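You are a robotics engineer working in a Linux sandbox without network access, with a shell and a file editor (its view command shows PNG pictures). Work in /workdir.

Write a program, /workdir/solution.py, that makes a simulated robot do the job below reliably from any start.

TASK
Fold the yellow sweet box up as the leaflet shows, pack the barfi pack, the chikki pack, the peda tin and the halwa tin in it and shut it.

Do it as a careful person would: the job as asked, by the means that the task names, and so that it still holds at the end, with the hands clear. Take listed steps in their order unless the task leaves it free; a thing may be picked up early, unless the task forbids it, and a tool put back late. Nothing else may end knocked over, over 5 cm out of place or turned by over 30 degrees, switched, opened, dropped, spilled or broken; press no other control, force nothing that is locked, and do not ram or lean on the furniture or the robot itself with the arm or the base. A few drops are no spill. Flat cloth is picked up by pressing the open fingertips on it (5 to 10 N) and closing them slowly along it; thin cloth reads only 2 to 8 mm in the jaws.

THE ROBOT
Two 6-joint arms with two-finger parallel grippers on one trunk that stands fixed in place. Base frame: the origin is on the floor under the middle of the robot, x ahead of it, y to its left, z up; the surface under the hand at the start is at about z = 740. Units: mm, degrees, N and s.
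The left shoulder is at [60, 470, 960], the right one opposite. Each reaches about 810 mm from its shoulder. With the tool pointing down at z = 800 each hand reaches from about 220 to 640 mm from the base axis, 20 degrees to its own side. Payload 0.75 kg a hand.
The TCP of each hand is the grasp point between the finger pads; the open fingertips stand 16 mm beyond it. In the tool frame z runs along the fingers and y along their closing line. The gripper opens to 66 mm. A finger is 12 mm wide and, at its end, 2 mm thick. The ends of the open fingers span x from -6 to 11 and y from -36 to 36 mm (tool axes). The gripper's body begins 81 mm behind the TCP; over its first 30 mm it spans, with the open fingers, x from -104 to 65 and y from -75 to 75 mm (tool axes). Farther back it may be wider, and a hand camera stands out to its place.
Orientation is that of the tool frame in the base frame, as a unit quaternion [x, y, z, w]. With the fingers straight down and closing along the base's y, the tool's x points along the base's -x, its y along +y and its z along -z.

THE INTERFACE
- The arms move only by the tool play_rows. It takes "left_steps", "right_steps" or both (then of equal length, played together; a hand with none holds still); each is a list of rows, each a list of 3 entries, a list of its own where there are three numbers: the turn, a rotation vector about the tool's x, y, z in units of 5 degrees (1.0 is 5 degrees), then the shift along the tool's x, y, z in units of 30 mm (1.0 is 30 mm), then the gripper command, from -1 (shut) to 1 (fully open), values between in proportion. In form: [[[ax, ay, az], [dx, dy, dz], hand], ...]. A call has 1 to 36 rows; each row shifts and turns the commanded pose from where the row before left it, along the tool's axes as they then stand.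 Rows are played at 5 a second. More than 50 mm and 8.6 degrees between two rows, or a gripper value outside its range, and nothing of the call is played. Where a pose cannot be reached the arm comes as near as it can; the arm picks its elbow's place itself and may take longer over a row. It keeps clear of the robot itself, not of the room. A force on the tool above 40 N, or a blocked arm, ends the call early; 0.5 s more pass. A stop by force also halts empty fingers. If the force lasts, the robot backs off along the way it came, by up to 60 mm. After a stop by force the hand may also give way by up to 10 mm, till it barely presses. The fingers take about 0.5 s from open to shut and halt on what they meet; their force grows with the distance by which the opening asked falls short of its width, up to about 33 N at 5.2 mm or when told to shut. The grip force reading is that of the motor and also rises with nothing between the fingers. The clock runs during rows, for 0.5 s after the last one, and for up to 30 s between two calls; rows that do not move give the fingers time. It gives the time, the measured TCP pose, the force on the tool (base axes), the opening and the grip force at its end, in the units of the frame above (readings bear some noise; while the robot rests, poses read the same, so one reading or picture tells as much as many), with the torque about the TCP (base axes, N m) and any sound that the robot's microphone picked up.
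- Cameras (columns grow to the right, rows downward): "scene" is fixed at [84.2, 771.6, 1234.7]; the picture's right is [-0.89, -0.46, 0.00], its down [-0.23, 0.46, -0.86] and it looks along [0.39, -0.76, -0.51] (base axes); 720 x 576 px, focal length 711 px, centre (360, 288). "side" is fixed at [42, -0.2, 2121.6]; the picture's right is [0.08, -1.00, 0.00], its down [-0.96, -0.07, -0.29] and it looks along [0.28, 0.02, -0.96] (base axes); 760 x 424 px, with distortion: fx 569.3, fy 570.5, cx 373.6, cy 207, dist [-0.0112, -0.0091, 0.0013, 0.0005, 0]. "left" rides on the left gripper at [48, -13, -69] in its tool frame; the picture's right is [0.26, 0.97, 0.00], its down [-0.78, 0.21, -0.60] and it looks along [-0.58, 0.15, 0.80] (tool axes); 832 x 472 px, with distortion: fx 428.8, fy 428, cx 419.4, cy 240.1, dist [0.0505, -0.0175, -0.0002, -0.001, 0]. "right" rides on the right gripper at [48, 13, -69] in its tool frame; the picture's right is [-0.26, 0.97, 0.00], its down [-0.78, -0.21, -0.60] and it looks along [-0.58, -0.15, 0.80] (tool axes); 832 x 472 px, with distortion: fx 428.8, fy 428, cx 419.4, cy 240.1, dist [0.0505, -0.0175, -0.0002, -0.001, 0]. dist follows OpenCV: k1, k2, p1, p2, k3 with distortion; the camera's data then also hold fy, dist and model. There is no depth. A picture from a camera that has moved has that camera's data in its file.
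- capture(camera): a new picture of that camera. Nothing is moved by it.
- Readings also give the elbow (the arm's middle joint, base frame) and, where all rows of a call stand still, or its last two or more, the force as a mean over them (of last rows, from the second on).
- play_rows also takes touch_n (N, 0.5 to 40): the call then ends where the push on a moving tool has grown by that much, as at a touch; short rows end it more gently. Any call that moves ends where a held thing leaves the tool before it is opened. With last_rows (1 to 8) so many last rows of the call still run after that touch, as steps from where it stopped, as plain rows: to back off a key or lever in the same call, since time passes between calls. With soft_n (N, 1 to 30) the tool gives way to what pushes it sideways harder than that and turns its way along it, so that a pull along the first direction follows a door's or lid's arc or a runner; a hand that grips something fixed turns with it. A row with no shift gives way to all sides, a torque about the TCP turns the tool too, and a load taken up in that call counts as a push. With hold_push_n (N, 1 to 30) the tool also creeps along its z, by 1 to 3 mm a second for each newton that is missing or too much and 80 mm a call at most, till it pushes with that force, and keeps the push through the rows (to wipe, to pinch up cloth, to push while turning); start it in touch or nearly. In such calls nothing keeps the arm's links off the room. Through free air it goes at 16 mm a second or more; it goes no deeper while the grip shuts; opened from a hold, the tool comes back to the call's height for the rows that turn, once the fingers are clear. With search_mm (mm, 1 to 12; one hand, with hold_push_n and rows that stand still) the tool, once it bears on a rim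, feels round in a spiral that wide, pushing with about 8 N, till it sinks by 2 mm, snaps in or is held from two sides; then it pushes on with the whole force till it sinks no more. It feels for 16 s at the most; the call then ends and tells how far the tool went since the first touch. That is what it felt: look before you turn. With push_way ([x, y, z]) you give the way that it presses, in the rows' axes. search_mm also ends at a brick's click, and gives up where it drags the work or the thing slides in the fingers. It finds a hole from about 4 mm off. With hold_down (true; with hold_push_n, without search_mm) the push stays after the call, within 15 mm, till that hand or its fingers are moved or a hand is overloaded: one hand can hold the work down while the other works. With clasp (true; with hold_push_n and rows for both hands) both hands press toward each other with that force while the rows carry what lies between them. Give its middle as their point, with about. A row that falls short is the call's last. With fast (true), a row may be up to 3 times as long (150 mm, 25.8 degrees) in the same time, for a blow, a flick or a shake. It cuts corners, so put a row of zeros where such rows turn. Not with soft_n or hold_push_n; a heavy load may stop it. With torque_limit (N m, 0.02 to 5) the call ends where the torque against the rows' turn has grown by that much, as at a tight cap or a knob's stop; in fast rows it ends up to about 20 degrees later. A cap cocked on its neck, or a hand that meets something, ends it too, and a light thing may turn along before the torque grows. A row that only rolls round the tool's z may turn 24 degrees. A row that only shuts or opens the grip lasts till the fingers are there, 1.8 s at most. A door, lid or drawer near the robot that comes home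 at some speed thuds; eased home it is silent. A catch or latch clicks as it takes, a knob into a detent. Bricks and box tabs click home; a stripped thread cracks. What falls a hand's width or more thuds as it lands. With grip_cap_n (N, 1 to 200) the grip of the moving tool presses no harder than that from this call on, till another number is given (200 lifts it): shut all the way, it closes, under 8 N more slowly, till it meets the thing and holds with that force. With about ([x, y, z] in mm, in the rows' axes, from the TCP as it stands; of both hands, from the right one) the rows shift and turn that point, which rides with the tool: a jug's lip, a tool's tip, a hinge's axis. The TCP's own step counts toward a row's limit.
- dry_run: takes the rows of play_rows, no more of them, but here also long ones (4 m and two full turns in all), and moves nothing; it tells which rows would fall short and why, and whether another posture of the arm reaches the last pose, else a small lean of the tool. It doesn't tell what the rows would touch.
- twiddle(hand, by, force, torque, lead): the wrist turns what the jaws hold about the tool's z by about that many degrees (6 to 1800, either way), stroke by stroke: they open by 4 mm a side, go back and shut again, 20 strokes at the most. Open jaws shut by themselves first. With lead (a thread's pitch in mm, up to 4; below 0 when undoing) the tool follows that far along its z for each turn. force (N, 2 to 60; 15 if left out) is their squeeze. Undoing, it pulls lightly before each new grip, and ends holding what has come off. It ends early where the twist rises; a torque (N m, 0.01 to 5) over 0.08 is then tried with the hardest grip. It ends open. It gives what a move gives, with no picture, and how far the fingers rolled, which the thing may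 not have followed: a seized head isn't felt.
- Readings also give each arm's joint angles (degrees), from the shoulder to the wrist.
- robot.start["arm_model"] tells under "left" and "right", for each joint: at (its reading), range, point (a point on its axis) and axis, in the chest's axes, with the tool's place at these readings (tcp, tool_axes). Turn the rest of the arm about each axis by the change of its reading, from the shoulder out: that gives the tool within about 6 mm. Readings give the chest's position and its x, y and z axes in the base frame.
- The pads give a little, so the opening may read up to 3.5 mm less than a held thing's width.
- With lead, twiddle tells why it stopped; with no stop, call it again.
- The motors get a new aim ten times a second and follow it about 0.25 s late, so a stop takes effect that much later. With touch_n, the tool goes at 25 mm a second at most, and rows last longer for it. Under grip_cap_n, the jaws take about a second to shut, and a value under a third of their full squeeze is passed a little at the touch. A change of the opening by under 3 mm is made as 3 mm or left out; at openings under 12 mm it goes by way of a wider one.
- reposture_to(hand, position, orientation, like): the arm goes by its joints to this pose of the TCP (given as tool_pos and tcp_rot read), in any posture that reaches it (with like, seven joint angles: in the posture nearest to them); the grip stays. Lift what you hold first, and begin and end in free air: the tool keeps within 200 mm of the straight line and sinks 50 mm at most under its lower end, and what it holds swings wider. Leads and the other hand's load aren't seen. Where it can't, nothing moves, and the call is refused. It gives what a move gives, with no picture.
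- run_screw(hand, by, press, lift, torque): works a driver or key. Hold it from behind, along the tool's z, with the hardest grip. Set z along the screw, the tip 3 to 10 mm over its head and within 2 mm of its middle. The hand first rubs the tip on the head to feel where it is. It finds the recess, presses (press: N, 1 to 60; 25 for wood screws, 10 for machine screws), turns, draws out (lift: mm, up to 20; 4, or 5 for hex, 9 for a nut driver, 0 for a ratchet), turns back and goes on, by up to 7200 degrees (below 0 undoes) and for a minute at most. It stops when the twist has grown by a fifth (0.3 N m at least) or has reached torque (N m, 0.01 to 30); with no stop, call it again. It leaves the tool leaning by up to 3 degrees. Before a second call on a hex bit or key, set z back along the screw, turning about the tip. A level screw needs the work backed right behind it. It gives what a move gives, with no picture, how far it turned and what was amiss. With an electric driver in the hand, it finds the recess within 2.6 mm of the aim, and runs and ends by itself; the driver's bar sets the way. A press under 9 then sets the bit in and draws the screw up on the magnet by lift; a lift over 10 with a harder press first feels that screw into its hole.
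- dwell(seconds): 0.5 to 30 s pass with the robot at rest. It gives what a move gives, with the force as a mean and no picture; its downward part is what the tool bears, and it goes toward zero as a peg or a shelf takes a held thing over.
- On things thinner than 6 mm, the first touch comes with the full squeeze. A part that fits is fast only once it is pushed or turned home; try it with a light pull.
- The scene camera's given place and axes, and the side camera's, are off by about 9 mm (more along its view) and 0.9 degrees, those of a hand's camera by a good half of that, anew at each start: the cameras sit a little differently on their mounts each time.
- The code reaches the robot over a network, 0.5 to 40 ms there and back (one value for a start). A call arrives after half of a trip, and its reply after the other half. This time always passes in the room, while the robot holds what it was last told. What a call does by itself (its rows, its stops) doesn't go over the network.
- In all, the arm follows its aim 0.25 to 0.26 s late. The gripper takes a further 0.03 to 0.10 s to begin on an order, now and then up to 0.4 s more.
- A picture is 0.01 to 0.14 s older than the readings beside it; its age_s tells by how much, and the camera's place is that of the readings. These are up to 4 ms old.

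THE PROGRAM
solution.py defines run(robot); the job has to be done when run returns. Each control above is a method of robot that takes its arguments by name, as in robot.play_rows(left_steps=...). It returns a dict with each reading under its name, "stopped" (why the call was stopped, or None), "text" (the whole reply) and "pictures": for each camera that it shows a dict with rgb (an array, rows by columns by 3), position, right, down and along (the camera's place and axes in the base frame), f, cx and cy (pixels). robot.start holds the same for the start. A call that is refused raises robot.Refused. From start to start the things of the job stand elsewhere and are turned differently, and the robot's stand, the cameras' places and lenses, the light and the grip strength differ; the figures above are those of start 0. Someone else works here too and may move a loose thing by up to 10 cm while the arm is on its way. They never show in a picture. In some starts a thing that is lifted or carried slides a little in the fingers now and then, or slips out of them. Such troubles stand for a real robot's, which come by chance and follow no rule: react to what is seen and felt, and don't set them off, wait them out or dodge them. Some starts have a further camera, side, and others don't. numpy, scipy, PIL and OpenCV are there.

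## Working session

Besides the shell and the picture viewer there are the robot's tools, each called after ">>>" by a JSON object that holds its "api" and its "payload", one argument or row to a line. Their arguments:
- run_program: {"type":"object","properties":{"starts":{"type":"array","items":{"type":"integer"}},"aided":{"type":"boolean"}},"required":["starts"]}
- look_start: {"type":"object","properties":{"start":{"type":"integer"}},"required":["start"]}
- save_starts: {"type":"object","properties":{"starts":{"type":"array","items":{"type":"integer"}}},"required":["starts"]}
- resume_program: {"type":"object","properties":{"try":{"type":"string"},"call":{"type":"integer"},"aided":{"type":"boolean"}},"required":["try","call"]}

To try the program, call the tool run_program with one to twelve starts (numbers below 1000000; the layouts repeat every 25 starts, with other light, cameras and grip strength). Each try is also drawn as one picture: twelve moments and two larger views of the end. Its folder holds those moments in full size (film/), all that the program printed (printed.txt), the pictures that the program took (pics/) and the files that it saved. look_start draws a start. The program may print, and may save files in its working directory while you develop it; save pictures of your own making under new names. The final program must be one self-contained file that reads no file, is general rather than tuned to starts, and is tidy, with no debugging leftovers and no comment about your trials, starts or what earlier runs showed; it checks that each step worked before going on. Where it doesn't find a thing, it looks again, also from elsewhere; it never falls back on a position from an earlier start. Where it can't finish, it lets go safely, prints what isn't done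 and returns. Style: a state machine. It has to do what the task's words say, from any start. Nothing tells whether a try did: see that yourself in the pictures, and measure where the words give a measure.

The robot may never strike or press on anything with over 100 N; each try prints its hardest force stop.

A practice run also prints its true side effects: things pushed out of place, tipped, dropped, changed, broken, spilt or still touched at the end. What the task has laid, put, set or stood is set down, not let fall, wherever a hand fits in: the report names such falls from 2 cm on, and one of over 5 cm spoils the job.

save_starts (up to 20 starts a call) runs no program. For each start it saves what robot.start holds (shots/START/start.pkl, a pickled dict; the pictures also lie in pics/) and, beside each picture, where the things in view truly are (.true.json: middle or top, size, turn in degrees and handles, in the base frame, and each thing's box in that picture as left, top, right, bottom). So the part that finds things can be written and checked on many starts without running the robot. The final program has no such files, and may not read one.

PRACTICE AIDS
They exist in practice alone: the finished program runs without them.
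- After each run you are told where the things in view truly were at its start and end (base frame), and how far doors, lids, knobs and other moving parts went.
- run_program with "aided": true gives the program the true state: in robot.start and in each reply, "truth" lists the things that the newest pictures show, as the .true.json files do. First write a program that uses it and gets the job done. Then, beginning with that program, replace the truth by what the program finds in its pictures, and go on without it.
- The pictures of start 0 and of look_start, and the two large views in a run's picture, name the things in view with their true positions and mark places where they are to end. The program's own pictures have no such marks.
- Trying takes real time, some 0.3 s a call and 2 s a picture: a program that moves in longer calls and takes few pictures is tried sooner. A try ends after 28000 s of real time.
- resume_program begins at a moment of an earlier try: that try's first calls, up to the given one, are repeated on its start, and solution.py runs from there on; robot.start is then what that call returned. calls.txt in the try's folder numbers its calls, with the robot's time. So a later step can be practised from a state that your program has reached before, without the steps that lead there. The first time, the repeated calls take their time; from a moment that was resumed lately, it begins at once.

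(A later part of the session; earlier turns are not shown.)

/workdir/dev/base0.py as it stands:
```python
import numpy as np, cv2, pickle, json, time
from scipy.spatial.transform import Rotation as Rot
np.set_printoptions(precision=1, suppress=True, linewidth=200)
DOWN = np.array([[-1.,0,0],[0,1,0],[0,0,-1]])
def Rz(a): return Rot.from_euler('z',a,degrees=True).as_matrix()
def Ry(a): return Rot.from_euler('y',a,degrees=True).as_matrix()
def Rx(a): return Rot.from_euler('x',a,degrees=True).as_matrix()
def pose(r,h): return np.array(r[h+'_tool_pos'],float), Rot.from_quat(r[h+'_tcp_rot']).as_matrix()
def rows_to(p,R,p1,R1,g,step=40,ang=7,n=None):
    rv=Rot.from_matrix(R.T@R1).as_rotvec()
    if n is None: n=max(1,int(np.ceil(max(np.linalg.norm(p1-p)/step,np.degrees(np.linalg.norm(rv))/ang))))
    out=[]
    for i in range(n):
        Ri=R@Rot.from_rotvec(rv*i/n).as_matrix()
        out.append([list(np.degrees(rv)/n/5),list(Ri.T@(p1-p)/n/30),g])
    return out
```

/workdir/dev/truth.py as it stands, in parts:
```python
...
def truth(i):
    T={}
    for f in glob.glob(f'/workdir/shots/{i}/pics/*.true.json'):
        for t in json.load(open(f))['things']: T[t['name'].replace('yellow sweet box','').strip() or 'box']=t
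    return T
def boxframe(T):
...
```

View /workdir/v/a.png

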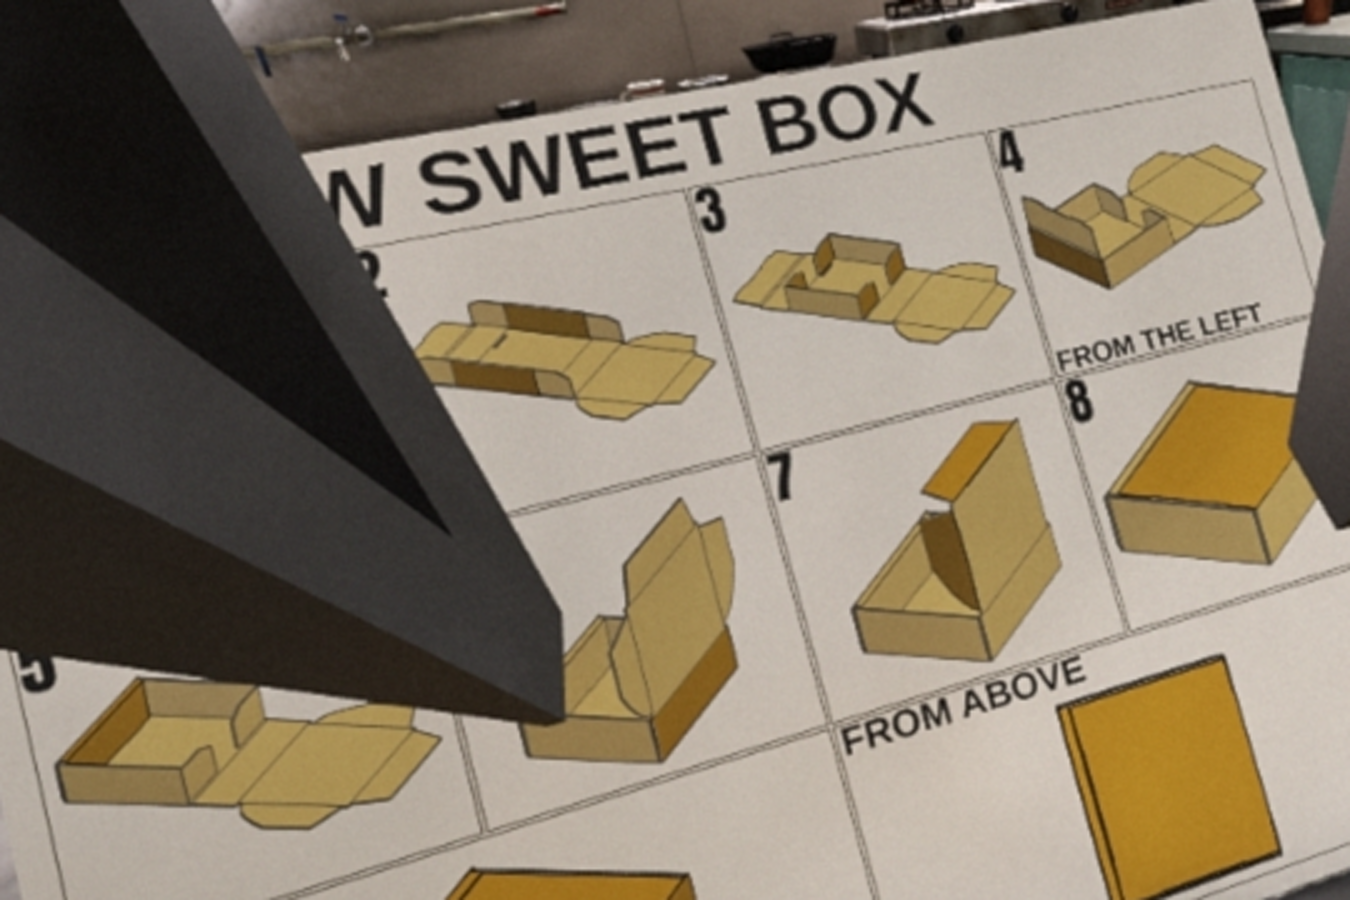

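```bash
cd /workdir; cat > dev/kin.py <<'E'
import numpy as np
from scipy.spatial.transform import Rotation as Rot
L1,L2,L3=305.9,300.1,199.7
def wrist_reach(h,p,R):
    s=np.array([60,470 if h=='left' else -470,960.])
    return np.linalg.norm(p-L3*R[:,2]-s)
E
cat dev/base0.py > solution.py; cat >> solution.py <<'E'
def run(robot):
    r=robot.start
    cmd={h:pose(r,h) for h in ('left','right')}
    log=[]
    def go(h,p,R,g=1):
        rows=rows_to(*cmd[h],np.array(p,float),R,g)
        rows+=[[[0,0,0],[0,0,0],g]]*2
        r=robot.play_rows(**{h+'_steps':rows})
        cmd[h]=(np.array(p,float),R)
        q,Q=pose(r,h)
        print(h,len(rows),'t',r['time_s'],'err',q-p,np.degrees(Rot.from_matrix(Q@R.T).as_rotvec()),r['stopped'],r[h+'_wrist_force'])
        return r
    def shot(c,r):
        p=robot.capture(camera=c)['pictures'][c]; log.append((c,{k:v for k,v in r.items() if k not in('pictures','truth')},p))
    go('left',[250,450,1050],DOWN)
    # right hand over the blank
    for p,R in (([330,-60,900],DOWN),([300,-60,840],DOWN),([280,40,900],Rz(30)@DOWN),([330,-100,880],Rz(60)@DOWN),([360,-150,830],Rz(90)@DOWN),([400,-60,830],Rz(90)@Ry(-20)@DOWN)):
        r=go('right',p,R); shot('right',r)
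    go('right',[250,-450,1050],DOWN)
    for p,R in (([250,200,900],DOWN),([230,250,850],DOWN),([200,120,880],DOWN),([300,330,880],Rz(-90)@DOWN),([380,300,840],Rz(-90)@DOWN),([400,100,840],Rz(-90)@Ry(-20)@DOWN)):
        r=go('left',p,R); shot('left',r)
    # look at the right hand with the left camera
    go('left',[330,150,930],Rz(-90)@Ry(-50)@DOWN)
    for g,R in ((1,DOWN),(1,Rz(90)@DOWN),(-1,Rz(90)@DOWN),(-1,Rz(45)@DOWN)):
        r=go('right',[330,-70,900],R,g); r=go('right',[330,-70,900],R,g); shot('left',r)
    shot('right',r)
    pickle.dump(log,open('log.pkl','wb'))
E
```

```text
(no output)
```

>>> {"api": "run_program", "payload": {
  "starts": [0]
}}

```text
start 0: the program ran to its end; ended at 47 s after 40 calls; force stops 0; side effects: none; picture: runs/004_start0/film.png
truly, at the start (base frame, mm): yellow sweet box middle [383.0, 48.0, 741.0], turned 24.0 degrees; barfi pack middle [463.0, -405.0, 751.0], turned -125.0 degrees; yellow sweet box inside top [382.0, 50.0, 743.0], turned 24.0 degrees; chikki pack middle [467.0, -297.0, 750.0], turned -106.0 degrees; peda tin middle [728.0, 275.0, 751.0], turned 142.0 degrees; halwa tin middle [440.0, 388.0, 751.0], turned -7.0 degrees; yellow sweet box back wall middle [343.0, 137.0, 741.0], turned to -0.0 degrees (shut 90.0, open 0.0); yellow sweet box lid middle [306.0, 221.0, 741.0], turned to -0.0 degrees (shut 90.0, open 0.0); yellow sweet box left back ear middle [246.0, 93.0, 741.0], turned to 0.0 degrees (shut 90.0, open 0.0); yellow sweet box left lid wing middle [217.0, 184.0, 741.0], turned to 0.0 degrees (shut 90.0, open 0.0); yellow sweet box left front ear middle [325.0, -85.0, 741.0], turned to -0.0 degrees (shut 90.0, open 0.0); yellow sweet box right back ear middle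 [441.0, 180.0, 741.0], turned to 0.0 degrees (shut 90.0, open 0.0); yellow sweet box right lid wing middle [392.0, 263.0, 741.0], turned to 0.0 degrees (shut 90.0, open 0.0); yellow sweet box left side middle [285.0, 4.0, 741.0], turned to -0.0 degrees (shut 90.0, open 0.0); yellow sweet box lid flap middle [270.0, 301.0, 741.0], turned to 0.0 degrees (shut 90.0, open 0.0); yellow sweet box right side middle [481.0, 92.0, 741.0], turned to -0.0 degrees (shut 90.0, open 0.0)
truly, at the end (base frame, mm): yellow sweet box middle [383.0, 48.0, 741.0], turned 24.0 degrees; barfi pack middle [463.0, -405.0, 751.0], turned -125.0 degrees; yellow sweet box inside top [382.0, 50.0, 743.0], turned 24.0 degrees; chikki pack middle [467.0, -297.0, 750.0], turned -106.0 degrees; peda tin middle [728.0, 275.0, 751.0], turned 142.0 degrees; halwa tin middle [440.0, 388.0, 751.0], turned -7.0 degrees; yellow sweet box left front ear middle [325.0, -85.0, 741.0], turned to -0.0 degrees (shut 90.0, open 0.0); yellow sweet box left side middle [285.0, 4.0, 741.0], turned to -0.0 degrees (shut 90.0, open 0.0); yellow sweet box front wall middle [423.0, -41.0, 741.0], turned to -0.0 degrees (shut 90.0, open 0.0); yellow sweet box wall top middle [435.0, -67.0, 741.0], turned to -0.0 degrees (shut 90.0, open 0.0); yellow sweet box back wall middle [343.0, 137.0, 741.0], turned to -0.0 degrees (shut 90.0, open 0.0); yellow sweet box inner wall middle [446.0, -93.0, 741.0], turned to -0.0 degrees (shut 90.0, open 0.0); yellow sweet box lid middle [306.0, 221.0, 741.0], turned to -0.0 degrees (shut 90.0, open 0.0); yellow sweet box right back ear middle [441.0, 180.0, 741.0], turned to 0.0 degrees (shut 90.0, open 0.0); yellow sweet box left back ear middle [246.0, 93.0, 741.0], turned to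 0.0 degrees (shut 90.0, open 0.0); yellow sweet box right lid wing middle [392.0, 263.0, 741.0], turned to 0.0 degrees (shut 90.0, open 0.0)
truly, parts that move: yellow sweet box back wall turns from 90 (shut) to 0 (open) degrees: -0 at the start, -0 to -0 on the way, -0 at the end; yellow sweet box lid turns from 90 (shut) to 0 (open) degrees: -0 at the start, -0 to -0 on the way, -0 at the end; yellow sweet box left back ear turns from 90 (shut) to 0 (open) degrees: 0 at the start, 0 to 0 on the way, 0 at the end; yellow sweet box left lid wing turns from 90 (shut) to 0 (open) degrees: 0 at the start, 0 to 0 on the way, 0 at the end; yellow sweet box left front ear turns from 90 (shut) to 0 (open) degrees: -0 at the start, -0 to -0 on the way, -0 at the end; yellow sweet box right back ear turns from 90 (shut) to 0 (open) degrees: 0 at the start, 0 to 0 on the way, 0 at the end; yellow sweet box right lid wing turns from 90 (shut) to 0 (open) degrees: 0 at the start, 0 to 0 on the way, 0 at the end; yellow sweet box left side turns from 90 (shut) to 0 (open) degrees: -0 at the start, -0 to -0 on the way, -0 at the end
left 10 t 2.6 err [1.8 1.3 0.2] [-0.6  0.  -0.1] None [4.1, -1.3, 3.5]
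right 7 t 4.5 err [-0.9  1.4  4. ] [ 0.1  0.  -0.2] None [-2.5, -4.3, 1.3]
right 4 t 5.8 err [1.  3.4 5.3] [ 0.5 -0.2  0.1] None [0.5, 1.0, 2.6]
right 7 t 7.8 err [-1.5 -0.4  1. ] [ 0.  -0.1 -0.5] None [-5.6, -12.7, -1.5]
right 7 t 9.8 err [-1.6  0.1 -7.9] [-1.   0.9 -0.3] None [6.2, 8.1, -2.5]
right 7 t 11.7 err [-1.9  2.4  1.4] [ 0.3 -0.  -0.4] None [2.1, 3.0, 0.7]
right 5 t 13.3 err [-4.2 -1.6  3.1] [-0.1  0.3 -0. ] None [-5.1, -4.7, 1.7]
right 16 t 17.1 err [-1.2  2.3 -4. ] [1.  0.9 0.1] None [0.4, 0.5, -3.2]
left 10 t 19.6 err [-2.4  0.8  1.6] [ 0.2  0.2 -0.1] None [-4.2, 4.9, 0.0]
left 4 t 20.9 err [ 0.6 -3.1 -0.3] [ 0.2  0.1 -0.1] None [3.9, -6.1, -1.6]
left 6 t 22.7 err [ 0.   2.7 -0.1] [ 0.1 -0.2 -0.2] None [-2.6, 6.9, -0.5]
left 15 t 26.2 err [ 1.3 -3.6 -1.7] [-0.1  0.2 -0.2] None [5.9, -4.7, -1.0]
left 5 t 27.8 err [-3.2  0.1  0.2] [-0.1  0.4 -0.1] None [-5.2, 3.0, 2.2]
left 8 t 29.9 err [-3.3  3.2  1.7] [ 0.3  0.1 -0.1] None [-6.0, 5.8, 2.0]
left 7 t 31.9 err [ 2.9 -1.4 -4. ] [-0.   0.1 -0.1] None [6.6, -4.0, -3.2]
right 13 t 35.0 err [-0.7 -0.6  2.6] [ 0.3  0.2 -0.1] None [-4.6, -7.1, -0.6]
right 3 t 36.1 err [-0.6 -0.5  2.6] [ 0.3  0.2 -0.1] None [-3.4, -5.7, -0.4]
right 15 t 39.7 err [-0.3 -0.8  2.2] [ 0.1  0.2 -0.3] None [-3.6, -5.9, -0.3]
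right 3 t 40.8 err [-0.2 -0.7  2.1] [ 0.1  0.2 -0.3] None [-4.2, -5.3, 0.6]
right 3 t 42.4 err [-0.2 -0.5  2. ] [0.1 0.2 0. ] None [0.5, 0.7, 2.4]
right 3 t 43.5 err [-0.2 -0.6  1.9] [0.1 0.2 0. ] None [0.0, 0.4, 1.7]
right 9 t 45.9 err [ 0.1 -0.6  1.8] [0.1 0.  0.1] None [-2.0, -2.2, 1.0]
right 3 t 47.0 err [ 0.1 -0.5  1.8] [0.1 0.  0.1] None [-1.0, -2.4, 0.7]
```

```bash
cd /workdir; ls runs/004_start0; cat > dev/mont.py <<'E'
import cv2, numpy as np, sys
def mont(ims,cols,out,scale=1.0,labels=None):
    ims=[cv2.resize(i,None,fx=scale,fy=scale,interpolation=cv2.INTER_AREA if scale<1 else cv2.INTER_CUBIC) for i in ims]
    H=max(i.shape[0] for i in ims); W=max(i.shape[1] for i in ims)
    rows=(len(ims)+cols-1)//cols
    M=np.zeros((rows*H,cols*W,3),np.uint8)
    for k,i in enumerate(ims):
        i=np.ascontiguousarray(i)
        if labels: cv2.putText(i,str(labels[k]),(4,18),0,0.6,(0,0,255),2)
        M[k//cols*H:k//cols*H+i.shape[0],k%cols*W:k%cols*W+i.shape[1]]=i
    cv2.imwrite(out,M)
if __name__=='__main__':
    fs=sys.argv[4:]
    mont([cv2.imread(f) for f in fs],int(sys.argv[2]),sys.argv[1],float(sys.argv[3]),[f.split('/')[-1][:-4] for f in fs])
E
ls runs/004_start0/pics/*.png | tail -17 > /tmp/l; python3 dev/mont.py v/a.png 3 0.6 $(head -12 /tmp/l);  python3 dev/mont.py v/b.png 2 0.9 $(tail -5 /tmp/l)
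```

```text
calls.txt
film
film.png
log.pkl
pics
printed.txt
solution.py
```

View /workdir/v/a.png

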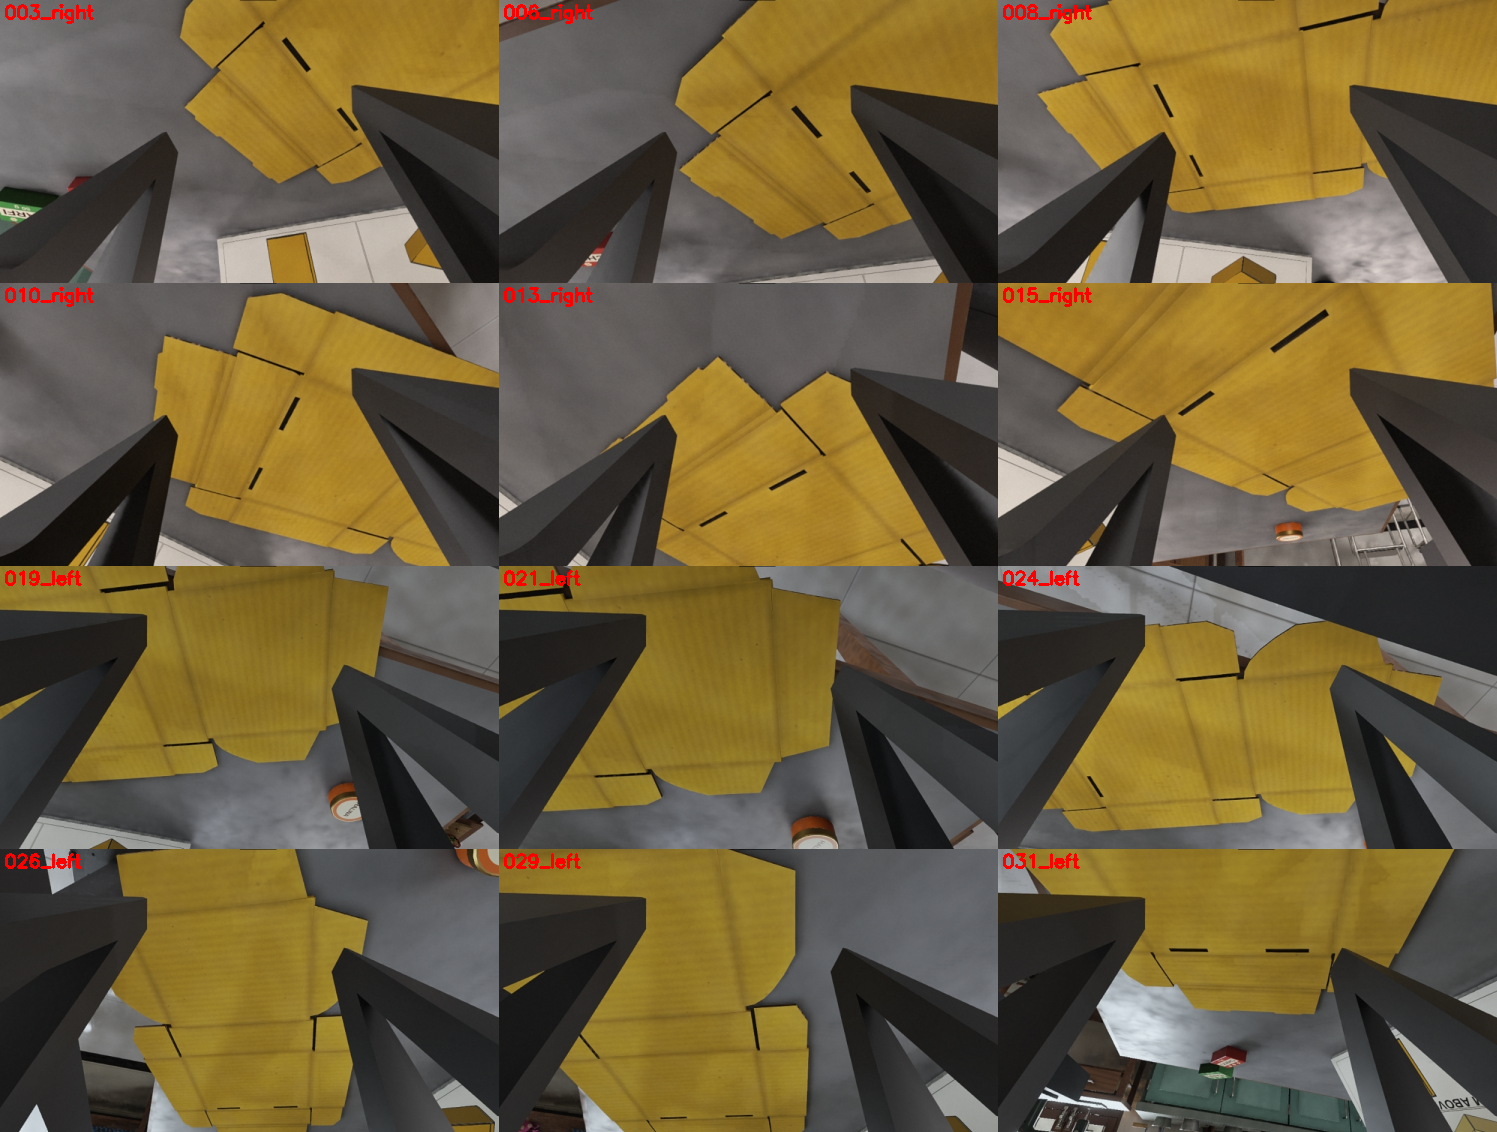

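View /workdir/v/b.png

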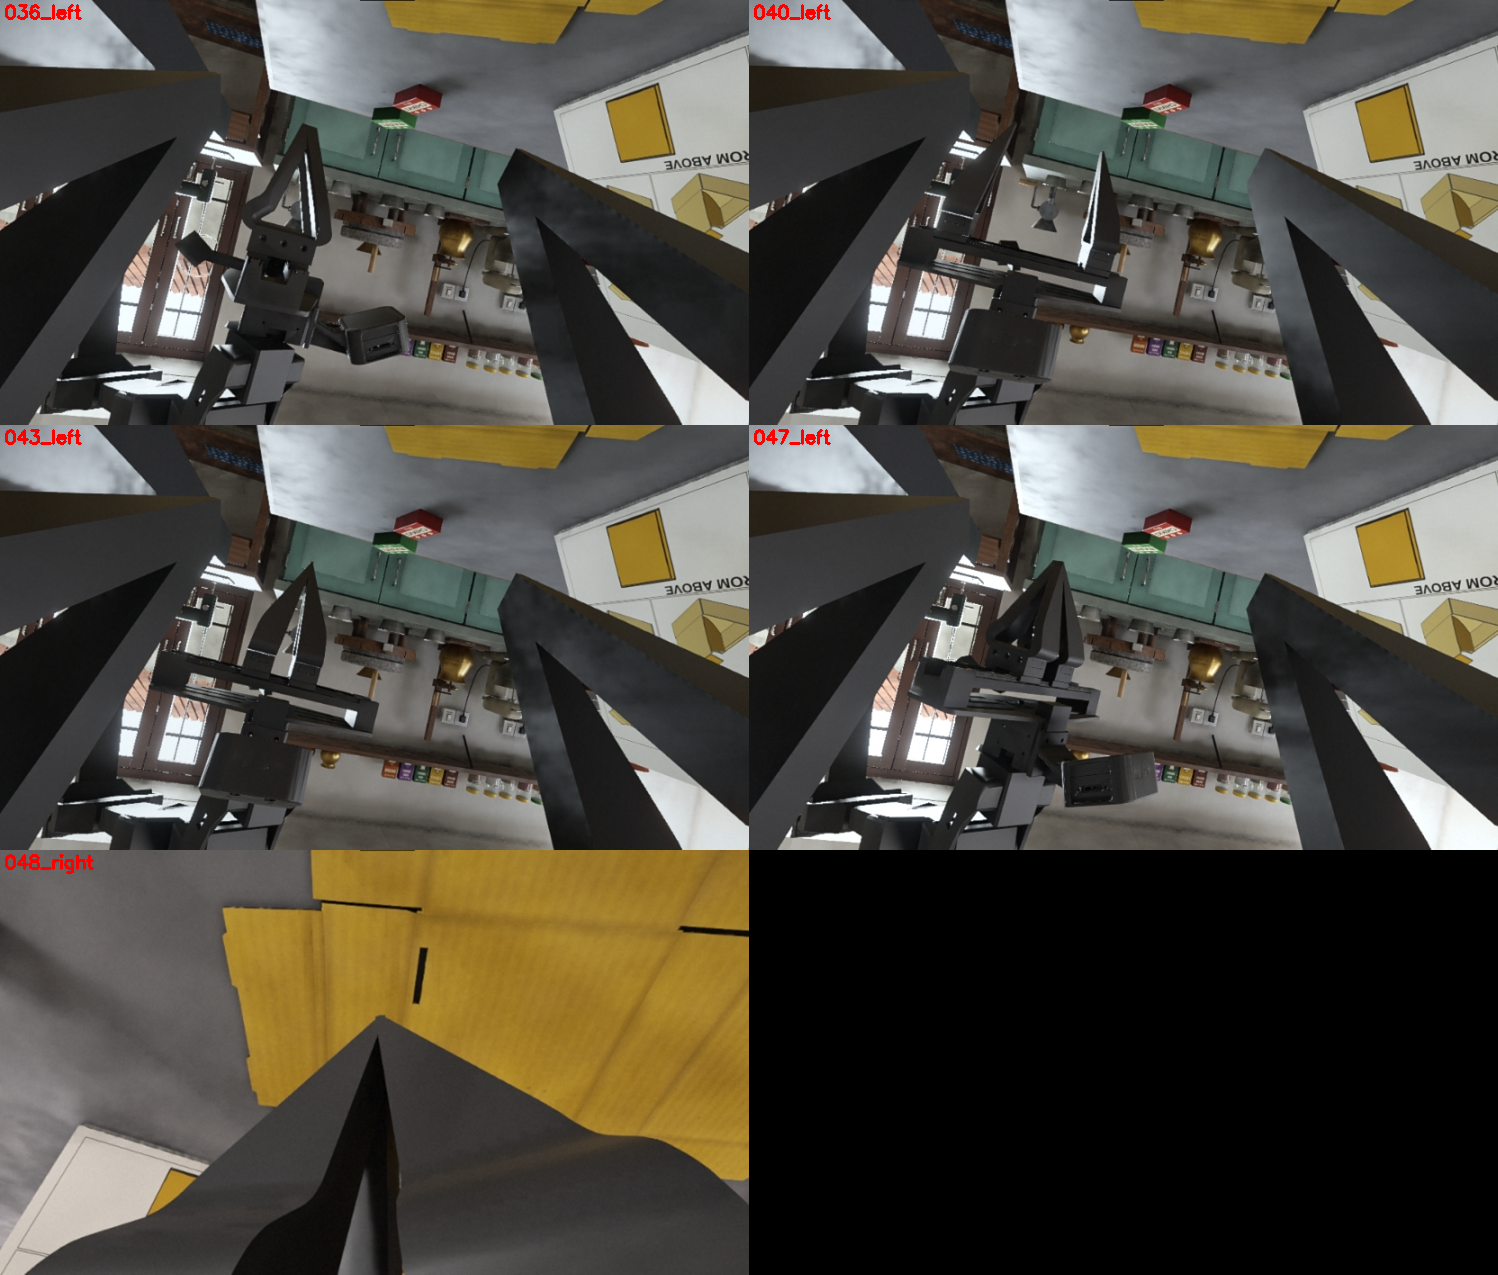

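```bash
cd /workdir; cat > dev/cam0.py <<'E'
import numpy as np, cv2
def proj(p,X):
    R=np.array([p['right'],p['down'],p['along']],float); Y=(np.asarray(X,float)-p['position'])@R.T
    x=Y[...,0]/Y[...,2]; y=Y[...,1]/Y[...,2]
    if 'dist' in p:
        k1,k2,p1,p2,k3=p['dist']; r=x*x+y*y; d=1+k1*r+k2*r*r
        x,y=x*d+2*p1*x*y+p2*(r+2*x*x), y*d+p1*(r+2*y*y)+2*p2*x*y
    return np.stack([p['f']*x+p['cx'],p.get('fy',p['f'])*y+p['cy']],-1),Y[...,2]
def rect(p,o,ex,ey,xr,yr,s):
    xs=np.arange(xr[0],xr[1],1/s); ys=np.arange(yr[1],yr[0],-1/s)
    X=o+xs[None,:,None]*ex+ys[:,None,None]*ey
    uv,z=proj(p,X); uv[z<0]=-100
    return cv2.remap(p['rgb'],uv[...,0].astype('f4'),uv[...,1].astype('f4'),cv2.INTER_CUBIC)[...,::-1].copy()
def grid(im,xr,yr,s,d=20):
    for x in range(int(np.ceil(xr[0]/d))*d,int(xr[1]),d):
        u=int((x-xr[0])*s); cv2.line(im,(u,0),(u,im.shape[0]),(255,255,0),1); cv2.putText(im,str(x),(u+2,12),0,0.4,(0,0,255),1)
    for y in range(int(np.ceil(yr[0]/d))*d,int(yr[1]),d):
        v=int((yr[1]-y)*s); cv2.line(im,(0,v),(im.shape[1],v),(255,255,0),1); cv2.putText(im,str(y),(0,v-2),0,0.4,(0,0,255),1)
    return im
E
python3 - <<'E'
import sys; sys.path.insert(0,'dev')
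from cam0 import *; from truth import *; from mont import mont; import pickle
from scipy.spatial.transform import Rotation as Rot
log=pickle.load(open('runs/004_start0/log.pkl','rb'))
ims=[]
for k in (12,13,14):
    c,r,p=log[k]; R=Rot.from_quat(r['right_tcp_rot']).as_matrix(); o=np.array(r['right_tool_pos'])
    ex=R[:,0] if k==12 else R[:,1]
    if k==12: o=o+R[:,1]*38
    im=rect(p,o,ex,-R[:,2],(-120,100),(-30,200),2.4); im=(255*(im/255.)**0.55).astype('u1')
    ims.append(grid(im,(-120,100),(-30,200),2.4))
mont(ims,3,'v/b.png')
c,yaw=boxframe(truth(0)); ex=np.array([np.cos(yaw),np.sin(yaw),0]); ey=np.array([-np.sin(yaw),np.cos(yaw),0])
ims=[grid(rect(log[k][2],np.r_[c,743],ex,ey,(-150,150),(-200,320),1.6),(-150,150),(-200,320),1.6,50) for k in (2,8,9)]
mont(ims,3,'v/a.png')
E
```

```text
(no output)
```

View /workdir/v/a.png

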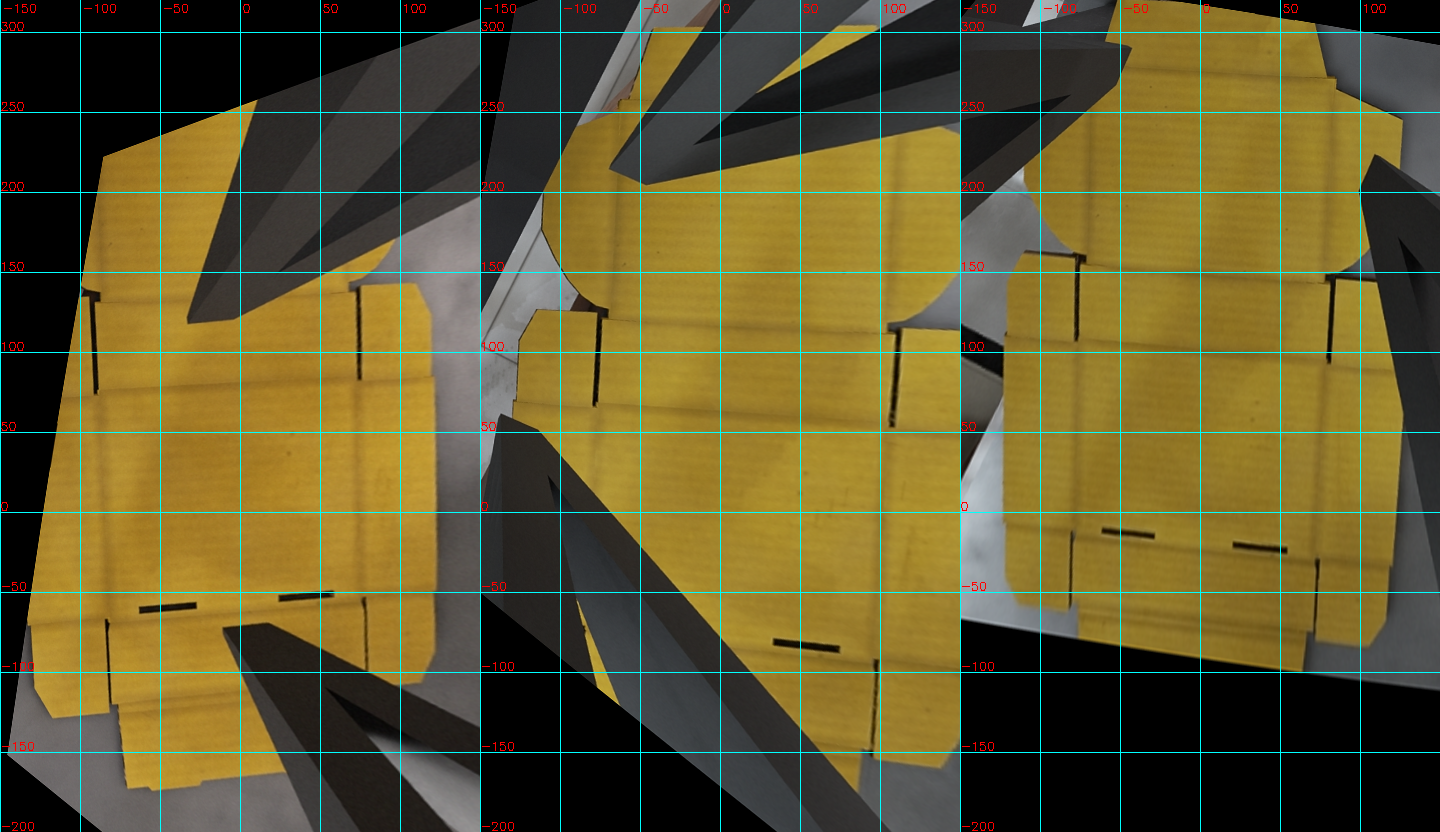

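View /workdir/v/b.png

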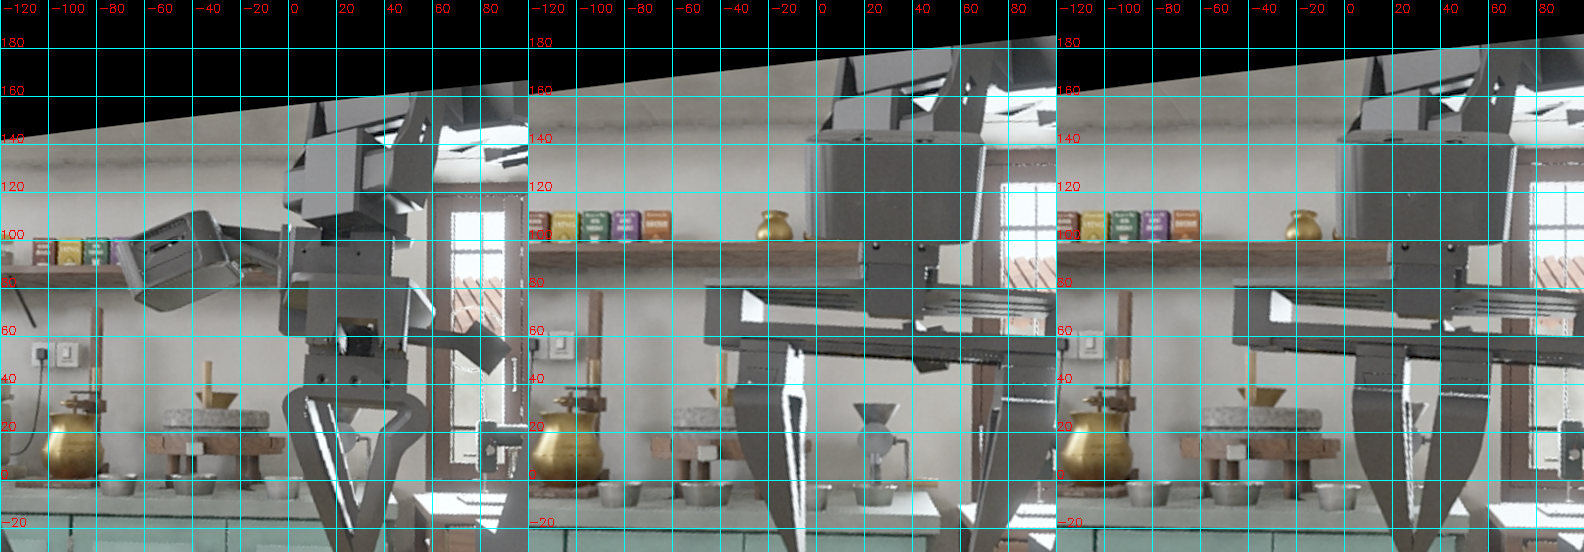

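```bash
cd /workdir; python3 - <<'E'
import sys; sys.path.insert(0,'dev')
from cam0 import *; from mont import mont; import pickle
from scipy.spatial.transform import Rotation as Rot
ims=[]
for h in ('left','right'):
  for i in range(0,12,2):
    s=pickle.load(open(f'shots/{i}/start.pkl','rb')); p=s['pictures'][h]
    R=Rot.from_quat(s[h+'_tcp_rot']).as_matrix(); o=np.array(s[h+'_tool_pos'])
    print(h,i,np.round((p['position']-o)@R,1),np.round(p['along']@R,3),np.round(p['right']@R,3),p['f'],p['cx'],p['cy'],p['dist'])
    im=p['rgb'][...,::-1].copy()
    for y in (-33,33,-36,36):
        for x in (-6,0,6,11):
            uv,_=proj(p,o+R@[x,y,16]); cv2.circle(im,tuple(uv.round().astype(int)),2,(0,0,255) if abs(y)==33 else (0,255,0),-1)
    ims.append(im[40:300,180:680])
mont(ims,3,'v/a.png')
E
```

```text
left 0 [ 47.9 -11.6 -68.8] [-0.575  0.154  0.803] [ 0.256  0.967 -0.002] 428.8 419.4 240.1 [ 0.0505 -0.0175 -0.0002 -0.001   0.    ]
left 2 [ 48.4 -12.4 -69.1] [-0.577  0.151  0.803] [0.255 0.967 0.001] 428.8 419.4 240.1 [ 0.0505 -0.0175 -0.0002 -0.001   0.    ]
left 4 [ 46.6 -12.8 -68.9] [-0.575  0.151  0.804] [0.256 0.967 0.001] 428.8 419.4 240.1 [ 0.0505 -0.0175 -0.0002 -0.001   0.    ]
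left 6 [ 48.1 -13.5 -69. ] [-0.577  0.152  0.802] [0.255 0.967 0.   ] 428.8 419.4 240.1 [ 0.0505 -0.0175 -0.0002 -0.001   0.    ]
left 8 [ 47.9 -13.5 -68.8] [-0.576  0.155  0.802] [ 0.257  0.966 -0.002] 428.8 419.4 240.1 [ 0.0505 -0.0175 -0.0002 -0.001   0.    ]
left 10 [ 47.3 -13.7 -68.8] [-0.576  0.153  0.803] [0.258 0.966 0.001] 428.8 419.4 240.1 [ 0.0505 -0.0175 -0.0002 -0.001   0.    ]
right 0 [ 47.1  11.6 -69.7] [-0.576 -0.152  0.803] [-0.256  0.967 -0.   ] 428.8 419.4 240.1 [ 0.0505 -0.0175 -0.0002 -0.001   0.    ]
right 2 [ 46.8  12.6 -69.8] [-0.577 -0.153  0.803] [-0.257  0.966  0.   ] 428.8 419.4 240.1 [ 0.0505 -0.0175 -0.0002 -0.001   0.    ]
right 4 [ 48.8  12.7 -69.7] [-0.575 -0.156  0.803] [-0.257  0.966  0.003] 428.8 419.4 240.1 [ 0.0505 -0.0175 -0.0002 -0.001   0.    ]
right 6 [ 47.2  13.2 -69.4] [-0.577 -0.153  0.803] [-0.256  0.967  0.   ] 428.8 419.4 240.1 [ 0.0505 -0.0175 -0.0002 -0.001   0.    ]
right 8 [ 47.7  13.7 -69.6] [-0.578 -0.153  0.802] [-0.256  0.967 -0.   ] 428.8 419.4 240.1 [ 0.0505 -0.0175 -0.0002 -0.001   0.    ]
right 10 [ 48.4  13.6 -69.8] [-0.577 -0.152  0.802] [-0.255  0.967 -0.   ] 428.8 419.4 240.1 [ 0.0505 -0.0175 -0.0002 -0.001   0.    ]
```

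View /workdir/v/a.png

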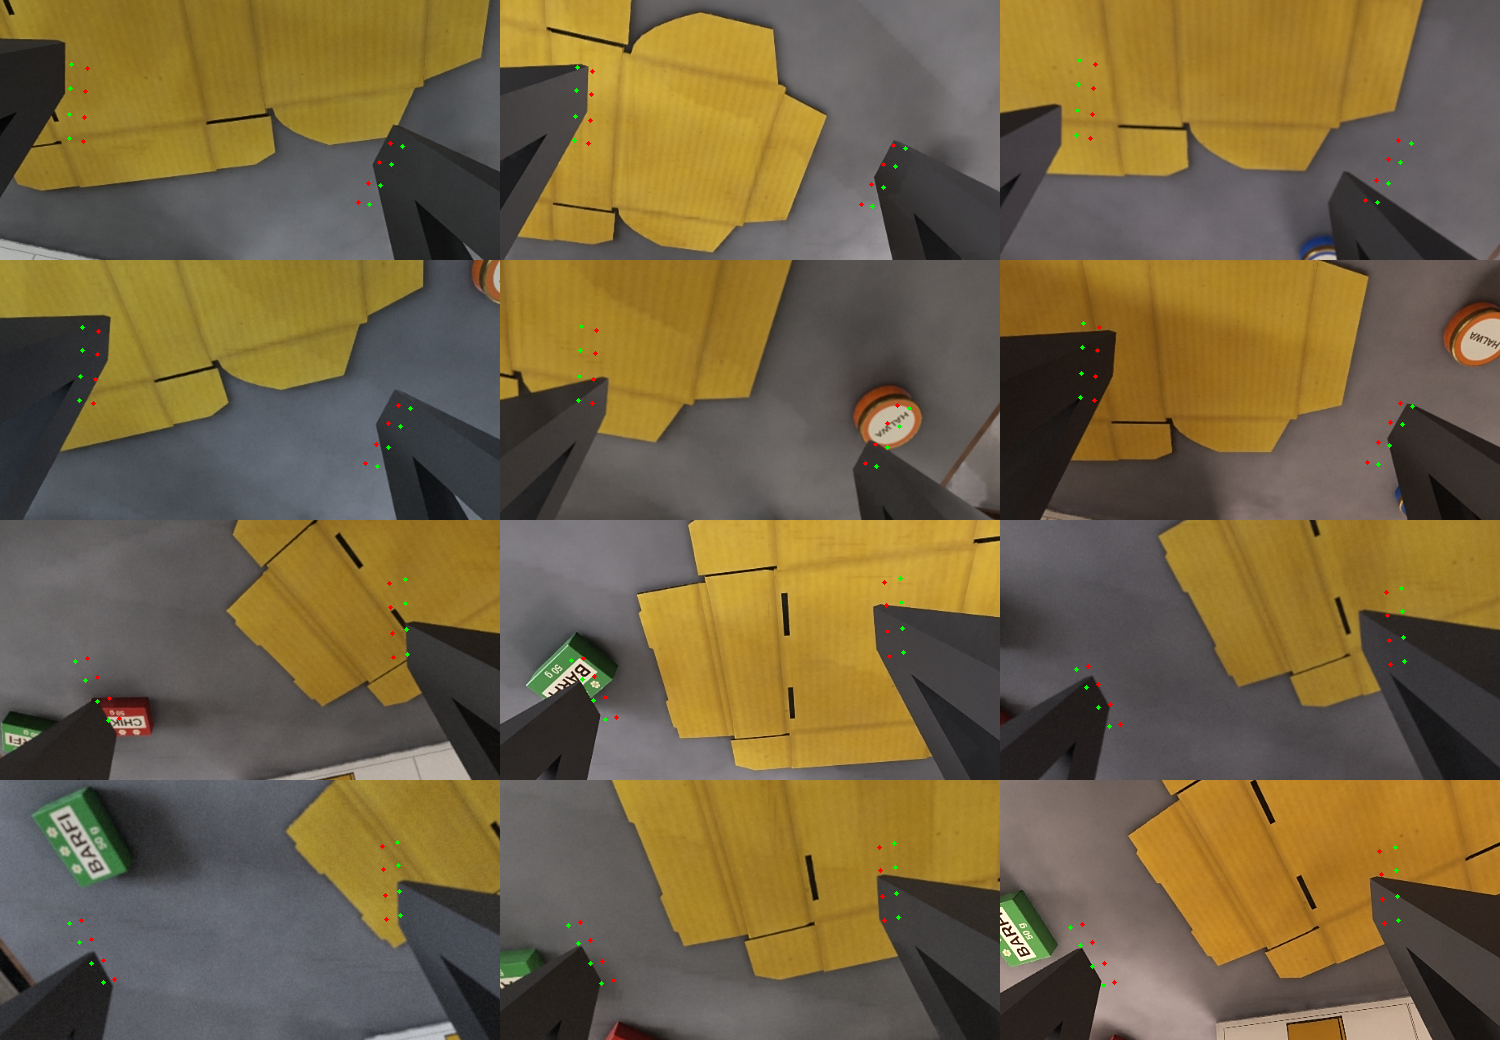

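```bash
cd /workdir; python3 - <<'E'
import sys; sys.path.insert(0,'dev')
from cam0 import *; from mont import mont; import pickle
from scipy.spatial.transform import Rotation as Rot
log=pickle.load(open('runs/004_start0/log.pkl','rb'))
ims=[]
for k in (12,13,14):
    c,r,p=log[k]; R=Rot.from_quat(r['right_tcp_rot']).as_matrix(); o=np.array(r['right_tool_pos'])
    ex=R[:,0] if k==12 else R[:,1]
    if k==12: o=o+R[:,1]*38
    o=o+ex*30+R[:,2]*22
    xr=(-50,50);yr=(-25,95)
    im=rect(p,o,ex,-R[:,2],xr,yr,5); im=(255*(im/255.)**0.55).astype('u1')
    ims.append(grid(im,xr,yr,5,10))
mont(ims,3,'v/b.png')
E
```

```text
(no output)
```

View /workdir/v/b.png

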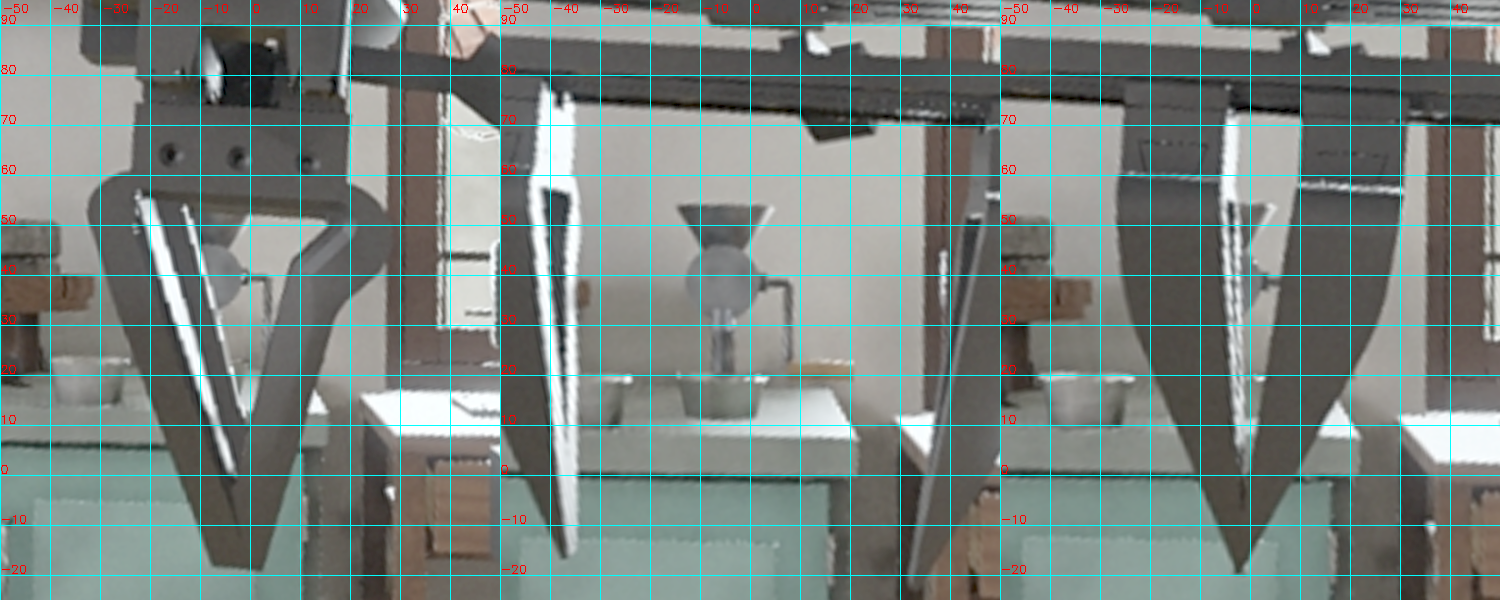

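```bash
cd /workdir; python3 - <<'E'
import sys; sys.path.insert(0,'dev')
from cam0 import *; from mont import mont; import pickle
ims=[]
for i in range(25):
    s=pickle.load(open(f'shots/{i}/start.pkl','rb')); p=s['pictures']['side']
    xr=(-600,600); yr=(50,900); sc=0.27
    im=rect(p,np.array([0,0,740.]),np.array([0,-1.,0]),np.array([1.,0,0]),xr,yr,sc*3); im=cv2.resize(im,None,fx=1/3,fy=1/3,interpolation=cv2.INTER_AREA)
    for x in (200,400,600): 
        v=int((yr[1]-x)*sc); cv2.line(im,(0,v),(im.shape[1],v),(255,255,0),1)
    u=int(600*sc); cv2.line(im,(u,0),(u,999),(255,255,0),1)
    ims.append(im)
mont(ims,5,'v/a.png',1,[str(i) for i in range(25)])
E
```

```text
(no output)
```

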